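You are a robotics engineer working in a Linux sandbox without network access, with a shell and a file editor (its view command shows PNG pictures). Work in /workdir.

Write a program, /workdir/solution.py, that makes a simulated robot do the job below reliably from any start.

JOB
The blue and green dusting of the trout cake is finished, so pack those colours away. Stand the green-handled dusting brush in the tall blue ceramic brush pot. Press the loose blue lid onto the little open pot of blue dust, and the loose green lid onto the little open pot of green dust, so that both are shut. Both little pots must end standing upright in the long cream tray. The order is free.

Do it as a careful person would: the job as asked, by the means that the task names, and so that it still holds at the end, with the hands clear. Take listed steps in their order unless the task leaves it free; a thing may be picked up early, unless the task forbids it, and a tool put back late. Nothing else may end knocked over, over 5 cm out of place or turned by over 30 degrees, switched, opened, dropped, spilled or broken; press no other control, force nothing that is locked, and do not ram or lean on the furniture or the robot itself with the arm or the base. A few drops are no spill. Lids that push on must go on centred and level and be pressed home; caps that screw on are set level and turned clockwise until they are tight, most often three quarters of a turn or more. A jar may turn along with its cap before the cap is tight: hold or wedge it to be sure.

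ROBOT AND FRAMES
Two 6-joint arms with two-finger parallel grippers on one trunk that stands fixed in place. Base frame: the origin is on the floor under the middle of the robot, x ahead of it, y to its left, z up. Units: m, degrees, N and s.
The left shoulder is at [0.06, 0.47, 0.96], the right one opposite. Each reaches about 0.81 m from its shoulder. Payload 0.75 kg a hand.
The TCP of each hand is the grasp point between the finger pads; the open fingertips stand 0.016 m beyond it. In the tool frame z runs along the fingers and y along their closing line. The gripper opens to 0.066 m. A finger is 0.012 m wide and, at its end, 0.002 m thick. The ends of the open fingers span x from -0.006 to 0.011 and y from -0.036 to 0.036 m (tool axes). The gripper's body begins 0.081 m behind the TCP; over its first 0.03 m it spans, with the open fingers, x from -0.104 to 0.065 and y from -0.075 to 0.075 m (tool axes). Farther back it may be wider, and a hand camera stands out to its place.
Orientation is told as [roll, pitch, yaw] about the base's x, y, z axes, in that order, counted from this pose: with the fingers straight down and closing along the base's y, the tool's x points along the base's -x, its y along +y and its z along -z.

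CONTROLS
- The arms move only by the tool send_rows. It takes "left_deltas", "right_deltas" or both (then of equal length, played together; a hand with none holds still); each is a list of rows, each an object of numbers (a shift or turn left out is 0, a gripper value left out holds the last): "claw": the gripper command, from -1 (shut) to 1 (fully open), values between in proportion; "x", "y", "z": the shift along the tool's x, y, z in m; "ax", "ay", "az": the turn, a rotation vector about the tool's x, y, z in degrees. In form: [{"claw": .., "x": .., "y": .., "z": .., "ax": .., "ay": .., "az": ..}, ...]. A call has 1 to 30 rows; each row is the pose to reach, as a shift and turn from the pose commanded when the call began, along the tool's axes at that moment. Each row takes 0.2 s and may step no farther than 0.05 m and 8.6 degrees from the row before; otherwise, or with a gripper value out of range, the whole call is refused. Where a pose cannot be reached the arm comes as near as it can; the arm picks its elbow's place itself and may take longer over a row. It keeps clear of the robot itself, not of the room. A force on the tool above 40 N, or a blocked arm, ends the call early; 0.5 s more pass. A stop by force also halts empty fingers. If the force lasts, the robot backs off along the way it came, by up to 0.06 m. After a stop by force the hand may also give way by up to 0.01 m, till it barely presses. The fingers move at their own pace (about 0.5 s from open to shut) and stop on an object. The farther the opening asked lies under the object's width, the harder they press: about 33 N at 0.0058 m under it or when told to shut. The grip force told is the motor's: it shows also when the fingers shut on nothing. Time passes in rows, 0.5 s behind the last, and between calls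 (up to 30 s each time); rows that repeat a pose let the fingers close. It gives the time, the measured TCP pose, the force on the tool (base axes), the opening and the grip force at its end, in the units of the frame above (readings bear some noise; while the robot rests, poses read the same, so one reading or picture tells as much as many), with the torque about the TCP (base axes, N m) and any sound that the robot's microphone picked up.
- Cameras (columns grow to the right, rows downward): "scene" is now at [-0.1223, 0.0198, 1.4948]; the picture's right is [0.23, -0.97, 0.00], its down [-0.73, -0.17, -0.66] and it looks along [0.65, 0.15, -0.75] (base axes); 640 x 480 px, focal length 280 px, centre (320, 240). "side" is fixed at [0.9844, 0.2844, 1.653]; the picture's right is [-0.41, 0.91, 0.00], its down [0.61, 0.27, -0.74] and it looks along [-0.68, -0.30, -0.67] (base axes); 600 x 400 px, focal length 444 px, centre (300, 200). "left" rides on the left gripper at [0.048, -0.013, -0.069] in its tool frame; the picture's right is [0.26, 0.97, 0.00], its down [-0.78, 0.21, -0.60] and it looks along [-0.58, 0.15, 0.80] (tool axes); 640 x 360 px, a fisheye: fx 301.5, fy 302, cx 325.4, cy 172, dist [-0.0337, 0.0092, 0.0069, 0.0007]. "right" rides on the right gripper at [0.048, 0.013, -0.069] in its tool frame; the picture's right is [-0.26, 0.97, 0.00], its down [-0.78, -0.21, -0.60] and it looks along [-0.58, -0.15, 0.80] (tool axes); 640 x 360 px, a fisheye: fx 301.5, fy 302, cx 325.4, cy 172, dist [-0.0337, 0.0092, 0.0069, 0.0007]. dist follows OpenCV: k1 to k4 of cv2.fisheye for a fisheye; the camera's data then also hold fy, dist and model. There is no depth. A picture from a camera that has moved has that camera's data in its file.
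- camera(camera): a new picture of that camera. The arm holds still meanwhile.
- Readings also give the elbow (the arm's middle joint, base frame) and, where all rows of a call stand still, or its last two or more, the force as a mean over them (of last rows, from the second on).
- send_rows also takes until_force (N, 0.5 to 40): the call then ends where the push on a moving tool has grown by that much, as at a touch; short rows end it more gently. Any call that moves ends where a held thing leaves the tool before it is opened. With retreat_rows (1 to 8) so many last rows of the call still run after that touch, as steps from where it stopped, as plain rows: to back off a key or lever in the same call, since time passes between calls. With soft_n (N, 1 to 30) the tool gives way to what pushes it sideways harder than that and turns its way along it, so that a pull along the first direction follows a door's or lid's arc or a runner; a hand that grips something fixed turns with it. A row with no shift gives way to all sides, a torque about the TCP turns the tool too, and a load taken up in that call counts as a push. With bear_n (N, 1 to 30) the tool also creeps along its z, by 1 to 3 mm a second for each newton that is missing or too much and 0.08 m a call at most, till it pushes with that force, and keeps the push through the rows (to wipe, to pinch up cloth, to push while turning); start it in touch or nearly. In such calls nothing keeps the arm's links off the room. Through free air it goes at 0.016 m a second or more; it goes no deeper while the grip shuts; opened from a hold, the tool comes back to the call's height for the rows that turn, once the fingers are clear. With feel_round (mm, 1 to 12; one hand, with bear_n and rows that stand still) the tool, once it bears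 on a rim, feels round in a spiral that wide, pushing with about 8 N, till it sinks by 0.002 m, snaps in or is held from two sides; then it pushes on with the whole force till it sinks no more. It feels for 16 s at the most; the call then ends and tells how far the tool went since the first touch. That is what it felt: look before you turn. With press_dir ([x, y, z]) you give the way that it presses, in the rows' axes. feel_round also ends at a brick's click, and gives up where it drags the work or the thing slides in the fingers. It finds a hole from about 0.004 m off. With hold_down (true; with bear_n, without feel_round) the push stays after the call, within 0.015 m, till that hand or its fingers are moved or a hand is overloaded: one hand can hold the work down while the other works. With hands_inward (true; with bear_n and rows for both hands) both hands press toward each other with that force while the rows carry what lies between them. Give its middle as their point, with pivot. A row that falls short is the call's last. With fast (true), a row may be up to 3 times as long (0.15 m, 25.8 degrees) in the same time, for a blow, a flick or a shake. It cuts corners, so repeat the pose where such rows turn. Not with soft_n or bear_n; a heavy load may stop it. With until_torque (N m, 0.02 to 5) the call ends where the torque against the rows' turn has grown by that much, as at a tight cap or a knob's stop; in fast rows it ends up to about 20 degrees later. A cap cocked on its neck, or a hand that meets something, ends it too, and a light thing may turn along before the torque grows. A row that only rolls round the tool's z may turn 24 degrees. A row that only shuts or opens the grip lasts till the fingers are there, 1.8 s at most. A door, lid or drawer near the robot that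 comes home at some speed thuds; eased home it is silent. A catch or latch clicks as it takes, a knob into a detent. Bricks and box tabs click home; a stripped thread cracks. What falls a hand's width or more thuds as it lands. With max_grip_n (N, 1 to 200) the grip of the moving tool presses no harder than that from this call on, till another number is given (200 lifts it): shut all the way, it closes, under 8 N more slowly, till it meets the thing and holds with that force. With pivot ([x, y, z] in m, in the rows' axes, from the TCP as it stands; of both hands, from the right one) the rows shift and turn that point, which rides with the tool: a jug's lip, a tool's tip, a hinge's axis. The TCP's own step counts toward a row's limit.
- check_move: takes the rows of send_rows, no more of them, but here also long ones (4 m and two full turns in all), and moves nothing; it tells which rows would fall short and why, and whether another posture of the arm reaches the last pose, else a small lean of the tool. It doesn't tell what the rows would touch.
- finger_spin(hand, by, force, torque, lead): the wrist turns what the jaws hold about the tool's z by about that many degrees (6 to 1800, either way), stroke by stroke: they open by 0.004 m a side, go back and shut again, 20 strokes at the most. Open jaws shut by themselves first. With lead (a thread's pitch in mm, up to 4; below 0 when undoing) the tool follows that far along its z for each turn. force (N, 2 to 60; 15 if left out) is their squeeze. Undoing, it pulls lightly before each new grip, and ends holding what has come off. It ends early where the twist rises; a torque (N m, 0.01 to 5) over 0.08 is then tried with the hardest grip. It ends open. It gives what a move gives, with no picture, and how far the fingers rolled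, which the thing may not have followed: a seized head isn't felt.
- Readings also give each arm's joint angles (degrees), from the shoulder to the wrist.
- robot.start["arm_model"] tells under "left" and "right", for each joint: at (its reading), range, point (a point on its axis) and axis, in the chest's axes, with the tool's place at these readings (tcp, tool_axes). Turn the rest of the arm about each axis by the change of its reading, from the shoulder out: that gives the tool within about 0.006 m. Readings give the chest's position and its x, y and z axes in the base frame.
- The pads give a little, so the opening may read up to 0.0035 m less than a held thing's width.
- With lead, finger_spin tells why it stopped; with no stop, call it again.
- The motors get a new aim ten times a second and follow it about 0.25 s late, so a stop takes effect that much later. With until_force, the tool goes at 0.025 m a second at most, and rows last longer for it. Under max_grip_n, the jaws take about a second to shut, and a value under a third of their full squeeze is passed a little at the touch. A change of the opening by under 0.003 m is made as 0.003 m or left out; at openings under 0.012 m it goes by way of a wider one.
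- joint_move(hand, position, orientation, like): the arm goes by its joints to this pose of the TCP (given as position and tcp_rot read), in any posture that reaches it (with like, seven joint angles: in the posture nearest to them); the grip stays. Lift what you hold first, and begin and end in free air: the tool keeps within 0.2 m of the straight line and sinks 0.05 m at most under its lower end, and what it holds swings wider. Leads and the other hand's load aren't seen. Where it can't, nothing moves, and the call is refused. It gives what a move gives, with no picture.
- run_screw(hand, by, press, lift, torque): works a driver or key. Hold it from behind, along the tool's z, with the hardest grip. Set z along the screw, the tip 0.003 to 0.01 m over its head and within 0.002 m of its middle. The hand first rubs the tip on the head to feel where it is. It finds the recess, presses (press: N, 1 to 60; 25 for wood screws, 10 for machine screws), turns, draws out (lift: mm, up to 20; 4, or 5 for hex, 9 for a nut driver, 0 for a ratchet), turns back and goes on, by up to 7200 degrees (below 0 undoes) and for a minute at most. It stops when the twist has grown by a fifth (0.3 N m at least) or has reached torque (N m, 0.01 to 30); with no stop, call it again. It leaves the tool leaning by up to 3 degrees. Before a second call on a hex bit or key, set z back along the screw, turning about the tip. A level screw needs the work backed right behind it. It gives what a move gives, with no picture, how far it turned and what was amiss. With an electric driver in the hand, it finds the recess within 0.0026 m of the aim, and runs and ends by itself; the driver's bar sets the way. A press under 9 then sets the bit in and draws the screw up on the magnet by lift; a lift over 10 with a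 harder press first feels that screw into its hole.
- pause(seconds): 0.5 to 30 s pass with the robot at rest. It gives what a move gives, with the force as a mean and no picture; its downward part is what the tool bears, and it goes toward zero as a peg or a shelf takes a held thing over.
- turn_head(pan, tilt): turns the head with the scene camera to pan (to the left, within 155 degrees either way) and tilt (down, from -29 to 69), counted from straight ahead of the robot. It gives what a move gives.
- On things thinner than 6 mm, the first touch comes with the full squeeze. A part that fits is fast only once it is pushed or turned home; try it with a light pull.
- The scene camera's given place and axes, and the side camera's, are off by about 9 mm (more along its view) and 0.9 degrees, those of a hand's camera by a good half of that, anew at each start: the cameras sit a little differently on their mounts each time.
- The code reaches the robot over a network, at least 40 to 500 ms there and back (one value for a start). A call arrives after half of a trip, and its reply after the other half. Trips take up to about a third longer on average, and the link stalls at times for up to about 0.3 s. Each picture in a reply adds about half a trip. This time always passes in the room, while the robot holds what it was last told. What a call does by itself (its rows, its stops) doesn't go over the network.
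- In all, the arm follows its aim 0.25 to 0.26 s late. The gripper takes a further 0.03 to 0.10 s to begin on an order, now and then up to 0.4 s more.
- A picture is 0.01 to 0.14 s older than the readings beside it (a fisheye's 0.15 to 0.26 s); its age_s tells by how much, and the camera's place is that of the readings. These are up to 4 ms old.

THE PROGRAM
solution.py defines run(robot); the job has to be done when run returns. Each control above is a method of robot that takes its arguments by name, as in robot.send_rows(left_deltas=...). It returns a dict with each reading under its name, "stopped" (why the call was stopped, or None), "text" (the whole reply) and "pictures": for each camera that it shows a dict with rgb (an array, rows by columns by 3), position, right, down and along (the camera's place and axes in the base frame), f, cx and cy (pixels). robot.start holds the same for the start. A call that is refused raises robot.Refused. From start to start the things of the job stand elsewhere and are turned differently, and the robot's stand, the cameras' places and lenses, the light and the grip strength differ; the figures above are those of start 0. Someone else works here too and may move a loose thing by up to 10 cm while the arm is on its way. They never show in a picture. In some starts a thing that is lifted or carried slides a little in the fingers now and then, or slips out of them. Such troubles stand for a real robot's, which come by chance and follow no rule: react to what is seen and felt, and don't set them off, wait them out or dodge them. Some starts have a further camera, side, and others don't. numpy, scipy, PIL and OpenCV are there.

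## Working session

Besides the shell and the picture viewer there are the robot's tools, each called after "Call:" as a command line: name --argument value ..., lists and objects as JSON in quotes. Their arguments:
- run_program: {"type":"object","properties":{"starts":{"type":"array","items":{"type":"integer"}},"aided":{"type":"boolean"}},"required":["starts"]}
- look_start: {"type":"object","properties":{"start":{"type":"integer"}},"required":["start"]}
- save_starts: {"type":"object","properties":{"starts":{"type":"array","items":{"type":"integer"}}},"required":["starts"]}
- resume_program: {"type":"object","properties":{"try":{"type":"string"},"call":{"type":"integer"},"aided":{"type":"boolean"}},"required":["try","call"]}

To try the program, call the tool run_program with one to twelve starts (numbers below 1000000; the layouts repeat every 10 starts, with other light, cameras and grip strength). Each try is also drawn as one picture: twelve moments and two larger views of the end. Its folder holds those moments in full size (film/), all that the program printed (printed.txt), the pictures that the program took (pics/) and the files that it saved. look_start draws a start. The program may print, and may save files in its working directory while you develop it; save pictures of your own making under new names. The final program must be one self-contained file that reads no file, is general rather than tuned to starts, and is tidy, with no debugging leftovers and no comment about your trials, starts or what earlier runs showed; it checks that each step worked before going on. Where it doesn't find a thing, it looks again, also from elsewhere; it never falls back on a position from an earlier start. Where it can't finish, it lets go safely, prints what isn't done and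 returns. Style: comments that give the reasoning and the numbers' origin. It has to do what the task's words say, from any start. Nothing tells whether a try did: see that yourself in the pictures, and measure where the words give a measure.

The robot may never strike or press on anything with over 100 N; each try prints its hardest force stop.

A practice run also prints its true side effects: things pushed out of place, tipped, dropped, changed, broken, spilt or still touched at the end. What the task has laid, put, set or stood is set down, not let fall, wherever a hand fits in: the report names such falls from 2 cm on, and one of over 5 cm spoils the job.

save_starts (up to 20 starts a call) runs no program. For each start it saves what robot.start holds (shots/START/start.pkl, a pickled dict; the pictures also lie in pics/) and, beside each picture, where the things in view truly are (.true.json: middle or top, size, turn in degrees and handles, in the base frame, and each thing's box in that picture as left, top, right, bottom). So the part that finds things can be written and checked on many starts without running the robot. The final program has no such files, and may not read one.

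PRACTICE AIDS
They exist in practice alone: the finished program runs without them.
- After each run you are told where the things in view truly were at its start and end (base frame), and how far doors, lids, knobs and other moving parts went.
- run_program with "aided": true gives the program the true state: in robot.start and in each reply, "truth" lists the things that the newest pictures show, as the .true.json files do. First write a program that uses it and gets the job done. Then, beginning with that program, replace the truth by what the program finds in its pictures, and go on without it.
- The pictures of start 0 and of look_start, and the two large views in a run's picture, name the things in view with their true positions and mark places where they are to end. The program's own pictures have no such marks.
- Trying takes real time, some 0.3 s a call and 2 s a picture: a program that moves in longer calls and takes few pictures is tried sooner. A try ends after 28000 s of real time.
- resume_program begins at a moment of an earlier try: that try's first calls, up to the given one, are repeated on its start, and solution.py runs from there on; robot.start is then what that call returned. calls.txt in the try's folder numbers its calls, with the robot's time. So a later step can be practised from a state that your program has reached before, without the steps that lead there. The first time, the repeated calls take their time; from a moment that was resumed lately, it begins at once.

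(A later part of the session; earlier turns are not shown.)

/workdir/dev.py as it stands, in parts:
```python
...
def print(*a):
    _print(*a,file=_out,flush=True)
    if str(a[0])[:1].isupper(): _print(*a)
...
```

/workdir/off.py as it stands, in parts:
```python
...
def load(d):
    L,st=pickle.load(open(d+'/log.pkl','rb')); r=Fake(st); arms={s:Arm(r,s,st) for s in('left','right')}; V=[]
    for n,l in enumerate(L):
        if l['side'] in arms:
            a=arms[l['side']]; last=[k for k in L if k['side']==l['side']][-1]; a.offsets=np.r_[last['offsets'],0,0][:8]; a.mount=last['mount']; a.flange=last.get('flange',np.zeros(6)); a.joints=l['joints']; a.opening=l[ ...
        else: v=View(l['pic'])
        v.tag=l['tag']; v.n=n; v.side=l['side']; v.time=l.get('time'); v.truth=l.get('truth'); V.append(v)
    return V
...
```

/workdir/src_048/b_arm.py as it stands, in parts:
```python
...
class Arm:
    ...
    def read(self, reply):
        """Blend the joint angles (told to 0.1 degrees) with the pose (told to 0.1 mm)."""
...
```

View /workdir/runs/048_start1023/film.png

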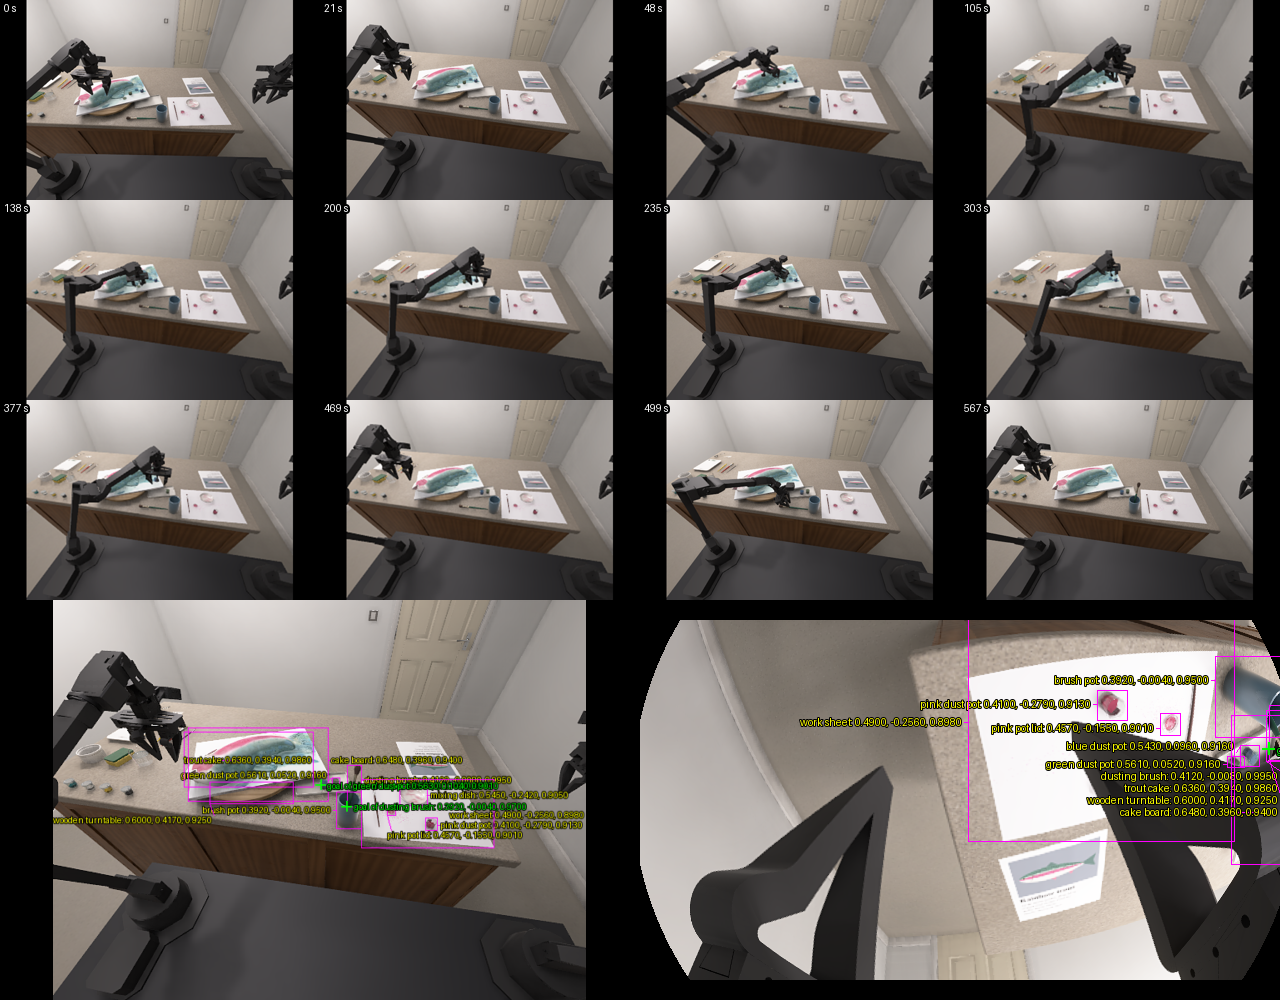

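```bash
cd /workdir && cat runs/048_start1020/pics/246_left.json; echo; cat > z1.py <<'EOF'
import json, glob, os, sys, numpy as np, cv2
END = {
1020: ([0.501,0.153,0.917],[0.518,0.103,0.917]),
1021: ([0.666,0.127,0.922],[0.615,0.127,0.922]),
1022: ([0.591,-0.68,0.924],[0.547,-0.653,0.924]),
1023: ([0.543,0.096,0.916],[0.561,0.052,0.916]),
1024: ([0.534,0.143,0.916],[0.473,0.14,0.916]),
1025: ([0.676,0.064,0.912],[0.609,0.089,0.912]),
1026: ([0.524,0.139,0.924],[0.574,0.125,0.924]),
1027: ([0.641,0.139,0.914],[0.595,0.137,0.914]),
1028: ([0.659,-0.218,0.927],[0.611,-0.239,0.927]),
1029: ([0.496,0.044,0.926],[0.538,0.072,0.926]),
1030: ([0.501,0.147,0.909],[0.525,0.103,0.909]),
1031: ([0.657,0.147,0.925],[0.622,0.108,0.925]),
}
def proj(c, p):
    d = np.array(p) - np.array(c['position'])
    v = np.array([d@np.array(c['right']), d@np.array(c['down']), d@np.array(c['along'])])
    if v[2] <= 0: return None, 9
    r = np.hypot(v[0], v[1]); th = np.arctan2(r, v[2]); k = c['dist']
    td = th*(1+k[0]*th**2+k[1]*th**4+k[2]*th**6+k[3]*th**8)
    return np.array([c['cx']+c['f']*td*v[0]/r, c['cy']+c.get('fy',c['f'])*td*v[1]/r]), np.linalg.norm(d)
for s,(b,g) in END.items():
    mid = (np.array(b)+np.array(g))/2
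    out=[]
    for f in sorted(glob.glob(f'runs/048_start{s}/pics/*.json')):
        if 'left' not in os.path.basename(f) and 'right' not in os.path.basename(f): continue
        if 'true' in f: continue
        c = json.load(open(f)); uv,d = proj(c, mid)
        if uv is not None and 30<uv[0]<610 and 20<uv[1]<340: out.append((os.path.basename(f)[:3], round(d,2), uv.astype(int).tolist()))
    print(s, out[-14:])
EOF
python z1.py
```

```text
{"position": [0.3607, 0.2664, 0.9796], "right": [0.9872, 0.1505, -0.0528], "down": [0.1172, -0.4611, 0.8795], "along": [0.108, -0.8745, -0.4729], "f": 301.5, "cx": 325.4, "cy": 172.0, "fy": 302.0, "dist": [-0.0337, 0.0092, 0.0069, 0.0007], "model": "fisheye", "age_s": 0.224}
1020 [('224', np.float64(0.18), [269, 111]), ('227', np.float64(0.35), [357, 93]), ('229', np.float64(0.42), [395, 167]), ('231', np.float64(0.49), [428, 160]), ('236', np.float64(0.37), [319, 257]), ('238', np.float64(0.4), [313, 257]), ('240', np.float64(0.41), [315, 245]), ('246', np.float64(0.21), [520, 211]), ('259', np.float64(0.35), [355, 94]), ('261', np.float64(0.41), [394, 168]), ('264', np.float64(0.49), [428, 160]), ('266', np.float64(0.31), [289, 130]), ('268', np.float64(0.3), [280, 110]), ('270', np.float64(0.33), [287, 72])]
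1021 [('233', np.float64(0.15), [321, 46]), ('236', np.float64(0.41), [402, 134]), ('238', np.float64(0.48), [407, 222]), ('240', np.float64(0.54), [405, 203]), ('245', np.float64(0.46), [413, 273]), ('247', np.float64(0.51), [371, 304]), ('249', np.float64(0.53), [330, 315]), ('254', np.float64(0.34), [565, 223]), ('266', np.float64(0.41), [402, 136]), ('268', np.float64(0.47), [410, 222]), ('271', np.float64(0.54), [404, 205]), ('273', np.float64(0.33), [327, 143]), ('275', np.float64(0.32), [298, 126]), ('277', np.float64(0.38), [256, 100])]
1022 [('215', np.float64(0.16), [344, 80]), ('217', np.float64(0.16), [369, 86]), ('221', np.float64(0.46), [486, 166]), ('223', np.float64(0.53), [497, 208]), ('225', np.float64(0.57), [485, 237]), ('229', np.float64(0.51), [418, 289]), ('231', np.float64(0.52), [383, 303]), ('233', np.float64(0.5), [343, 302]), ('252', np.float64(0.46), [486, 167]), ('255', np.float64(0.53), [497, 209]), ('257', np.float64(0.57), [485, 237]), ('259', np.float64(0.3), [352, 105]), ('261', np.float64(0.3), [354, 108]), ('263', np.float64(0.3), [351, 112])]
1023 [('244', np.float64(0.18), [270, 127]), ('247', np.float64(0.38), [402, 104]), ('249', np.float64(0.44), [414, 207]), ('251', np.float64(0.51), [414, 199]), ('256', np.float64(0.4), [337, 259]), ('258', np.float64(0.43), [318, 281]), ('260', np.float64(0.44), [295, 290]), ('266', np.float64(0.25), [491, 223]), ('278', np.float64(0.38), [398, 101]), ('280', np.float64(0.44), [412, 207]), ('282', np.float64(0.51), [416, 197]), ('285', np.float64(0.31), [317, 121]), ('287', np.float64(0.3), [305, 109]), ('289', np.float64(0.36), [269, 104])]
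1024 [('226', np.float64(0.16), [333, 76]), ('229', np.float64(0.38), [376, 146]), ('231', np.float64(0.45), [403, 209]), ('233', np.float64(0.51), [402, 248]), ('238', np.float64(0.41), [332, 261]), ('240', np.float64(0.45), [311, 283]), ('242', np.float64(0.46), [285, 289]), ('248', np.float64(0.27), [480, 233]), ('260', np.float64(0.38), [375, 146]), ('262', np.float64(0.45), [403, 207]), ('265', np.float64(0.51), [405, 250]), ('267', np.float64(0.3), [302, 100]), ('269', np.float64(0.3), [304, 102]), ('271', np.float64(0.33), [310, 85])]
1025 [('215', np.float64(0.17), [321, 45]), ('219', np.float64(0.42), [471, 115]), ('221', np.float64(0.52), [459, 220]), ('223', np.float64(0.61), [440, 225]), ('227', np.float64(0.46), [434, 263]), ('229', np.float64(0.52), [393, 299]), ('231', np.float64(0.56), [344, 320]), ('236', np.float64(0.37), [560, 236]), ('256', np.float64(0.42), [471, 120]), ('258', np.float64(0.52), [460, 222]), ('260', np.float64(0.61), [439, 224]), ('263', np.float64(0.34), [313, 122]), ('265', np.float64(0.33), [287, 116]), ('267', np.float64(0.33), [258, 98])]
1026 [('227', np.float64(0.2), [290, 154]), ('230', np.float64(0.38), [377, 130]), ('232', np.float64(0.44), [398, 219]), ('234', np.float64(0.49), [400, 236]), ('239', np.float64(0.41), [303, 251]), ('241', np.float64(0.43), [287, 277]), ('243', np.float64(0.42), [263, 286]), ('249', np.float64(0.25), [453, 209]), ('262', np.float64(0.38), [375, 123]), ('264', np.float64(0.44), [396, 220]), ('267', np.float64(0.49), [400, 228]), ('269', np.float64(0.3), [304, 95]), ('271', np.float64(0.29), [310, 94]), ('273', np.float64(0.35), [276, 108])]
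1027 [('237', np.float64(0.15), [323, 50]), ('240', np.float64(0.42), [395, 169]), ('242', np.float64(0.48), [397, 240]), ('245', np.float64(0.54), [387, 253]), ('249', np.float64(0.44), [319, 283]), ('251', np.float64(0.47), [288, 297]), ('253', np.float64(0.46), [255, 296]), ('259', np.float64(0.29), [510, 232]), ('272', np.float64(0.41), [394, 171]), ('274', np.float64(0.48), [395, 241]), ('277', np.float64(0.53), [385, 253]), ('279', np.float64(0.32), [280, 99]), ('281', np.float64(0.3), [263, 87]), ('283', np.float64(0.3), [245, 66])]
1028 [('228', np.float64(0.16), [331, 71]), ('230', np.float64(0.16), [347, 58]), ('234', np.float64(0.56), [366, 265]), ('236', np.float64(0.56), [349, 276]), ('238', np.float64(0.52), [322, 265]), ('242', np.float64(0.56), [253, 309]), ('244', np.float64(0.5), [205, 283]), ('246', np.float64(0.42), [162, 235]), ('264', np.float64(0.56), [368, 266]), ('266', np.float64(0.56), [351, 277]), ('268', np.float64(0.52), [326, 267]), ('271', np.float64(0.37), [383, 112]), ('273', np.float64(0.31), [356, 121]), ('275', np.float64(0.32), [329, 147])]
1029 [('224', np.float64(0.19), [332, 148]), ('227', np.float64(0.39), [383, 137]), ('229', np.float64(0.45), [402, 216]), ('231', np.float64(0.51), [404, 227]), ('236', np.float64(0.43), [343, 272]), ('238', np.float64(0.46), [317, 291]), ('240', np.float64(0.46), [286, 296]), ('246', np.float64(0.29), [472, 232]), ('258', np.float64(0.39), [383, 139]), ('260', np.float64(0.45), [401, 217]), ('263', np.float64(0.51), [407, 218]), ('265', np.float64(0.31), [310, 115]), ('267', np.float64(0.3), [306, 109]), ('269', np.float64(0.36), [268, 112])]
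1030 [('228', np.float64(0.18), [272, 115]), ('231', np.float64(0.36), [355, 112]), ('233', np.float64(0.42), [394, 170]), ('235', np.float64(0.49), [425, 168]), ('240', np.float64(0.38), [322, 258]), ('242', np.float64(0.4), [314, 258]), ('244', np.float64(0.41), [314, 248]), ('250', np.float64(0.21), [524, 214]), ('263', np.float64(0.36), [353, 104]), ('265', np.float64(0.42), [393, 171]), ('268', np.float64(0.49), [422, 169]), ('270', np.float64(0.31), [288, 136]), ('272', np.float64(0.31), [278, 112]), ('274', np.float64(0.33), [285, 73])]
1031 [('230', np.float64(0.15), [298, 38]), ('233', np.float64(0.41), [402, 136]), ('235', np.float64(0.47), [407, 219]), ('237', np.float64(0.53), [403, 207]), ('242', np.float64(0.46), [414, 275]), ('244', np.float64(0.51), [374, 302]), ('246', np.float64(0.53), [330, 316]), ('253', np.float64(0.34), [568, 226]), ('265', np.float64(0.41), [399, 136]), ('267', np.float64(0.47), [407, 226]), ('269', np.float64(0.54), [405, 205]), ('272', np.float64(0.33), [326, 141]), ('274', np.float64(0.32), [300, 126]), ('276', np.float64(0.38), [258, 97])]
```

```bash
cd /workdir && cat > z2.py <<'EOF'
exec(open('z1.py').read().split("for s,(b,g)")[0])
tiles=[]
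for s,(b,g) in END.items():
    mid = (np.array(b)+np.array(g))/2
    out=[]
    for f in sorted(glob.glob(f'runs/048_start{s}/pics/*.json')):
        n=os.path.basename(f)
        if ('left' not in n and 'right' not in n) or 'true' in f: continue
        c = json.load(open(f)); uv,d = proj(c, mid)
        if uv is not None and 30<uv[0]<610 and 20<uv[1]<340: out.append((f, d, uv))
    close=[o for o in out if o[1]<0.205][-1]
    last=min(out[-3:], key=lambda o:o[1])
    row=[]
    for f,d,uv in (close,last):
        im=cv2.imread(f.replace('.json','.png'))
        w=int(0.085*301/d)
        p=cv2.getRectSubPix(im,(2*w,int(1.4*w)),tuple(map(float,uv)))
        p=cv2.resize(p,(400,280),interpolation=cv2.INTER_CUBIC)
        cv2.putText(p,f'{s} {os.path.basename(f)[:3]}',(4,16),0,0.55,(0,0,255),2)
        row.append(p)
    tiles.append(np.hstack(row))
for k in range(2):
    t=tiles[6*k:6*k+6]
    cv2.imwrite(f'end048_{k}.png',np.vstack([np.hstack(t[2*i:2*i+2]) for i in range(3)]))
EOF
python z2.py
```

```text
(no output)
```

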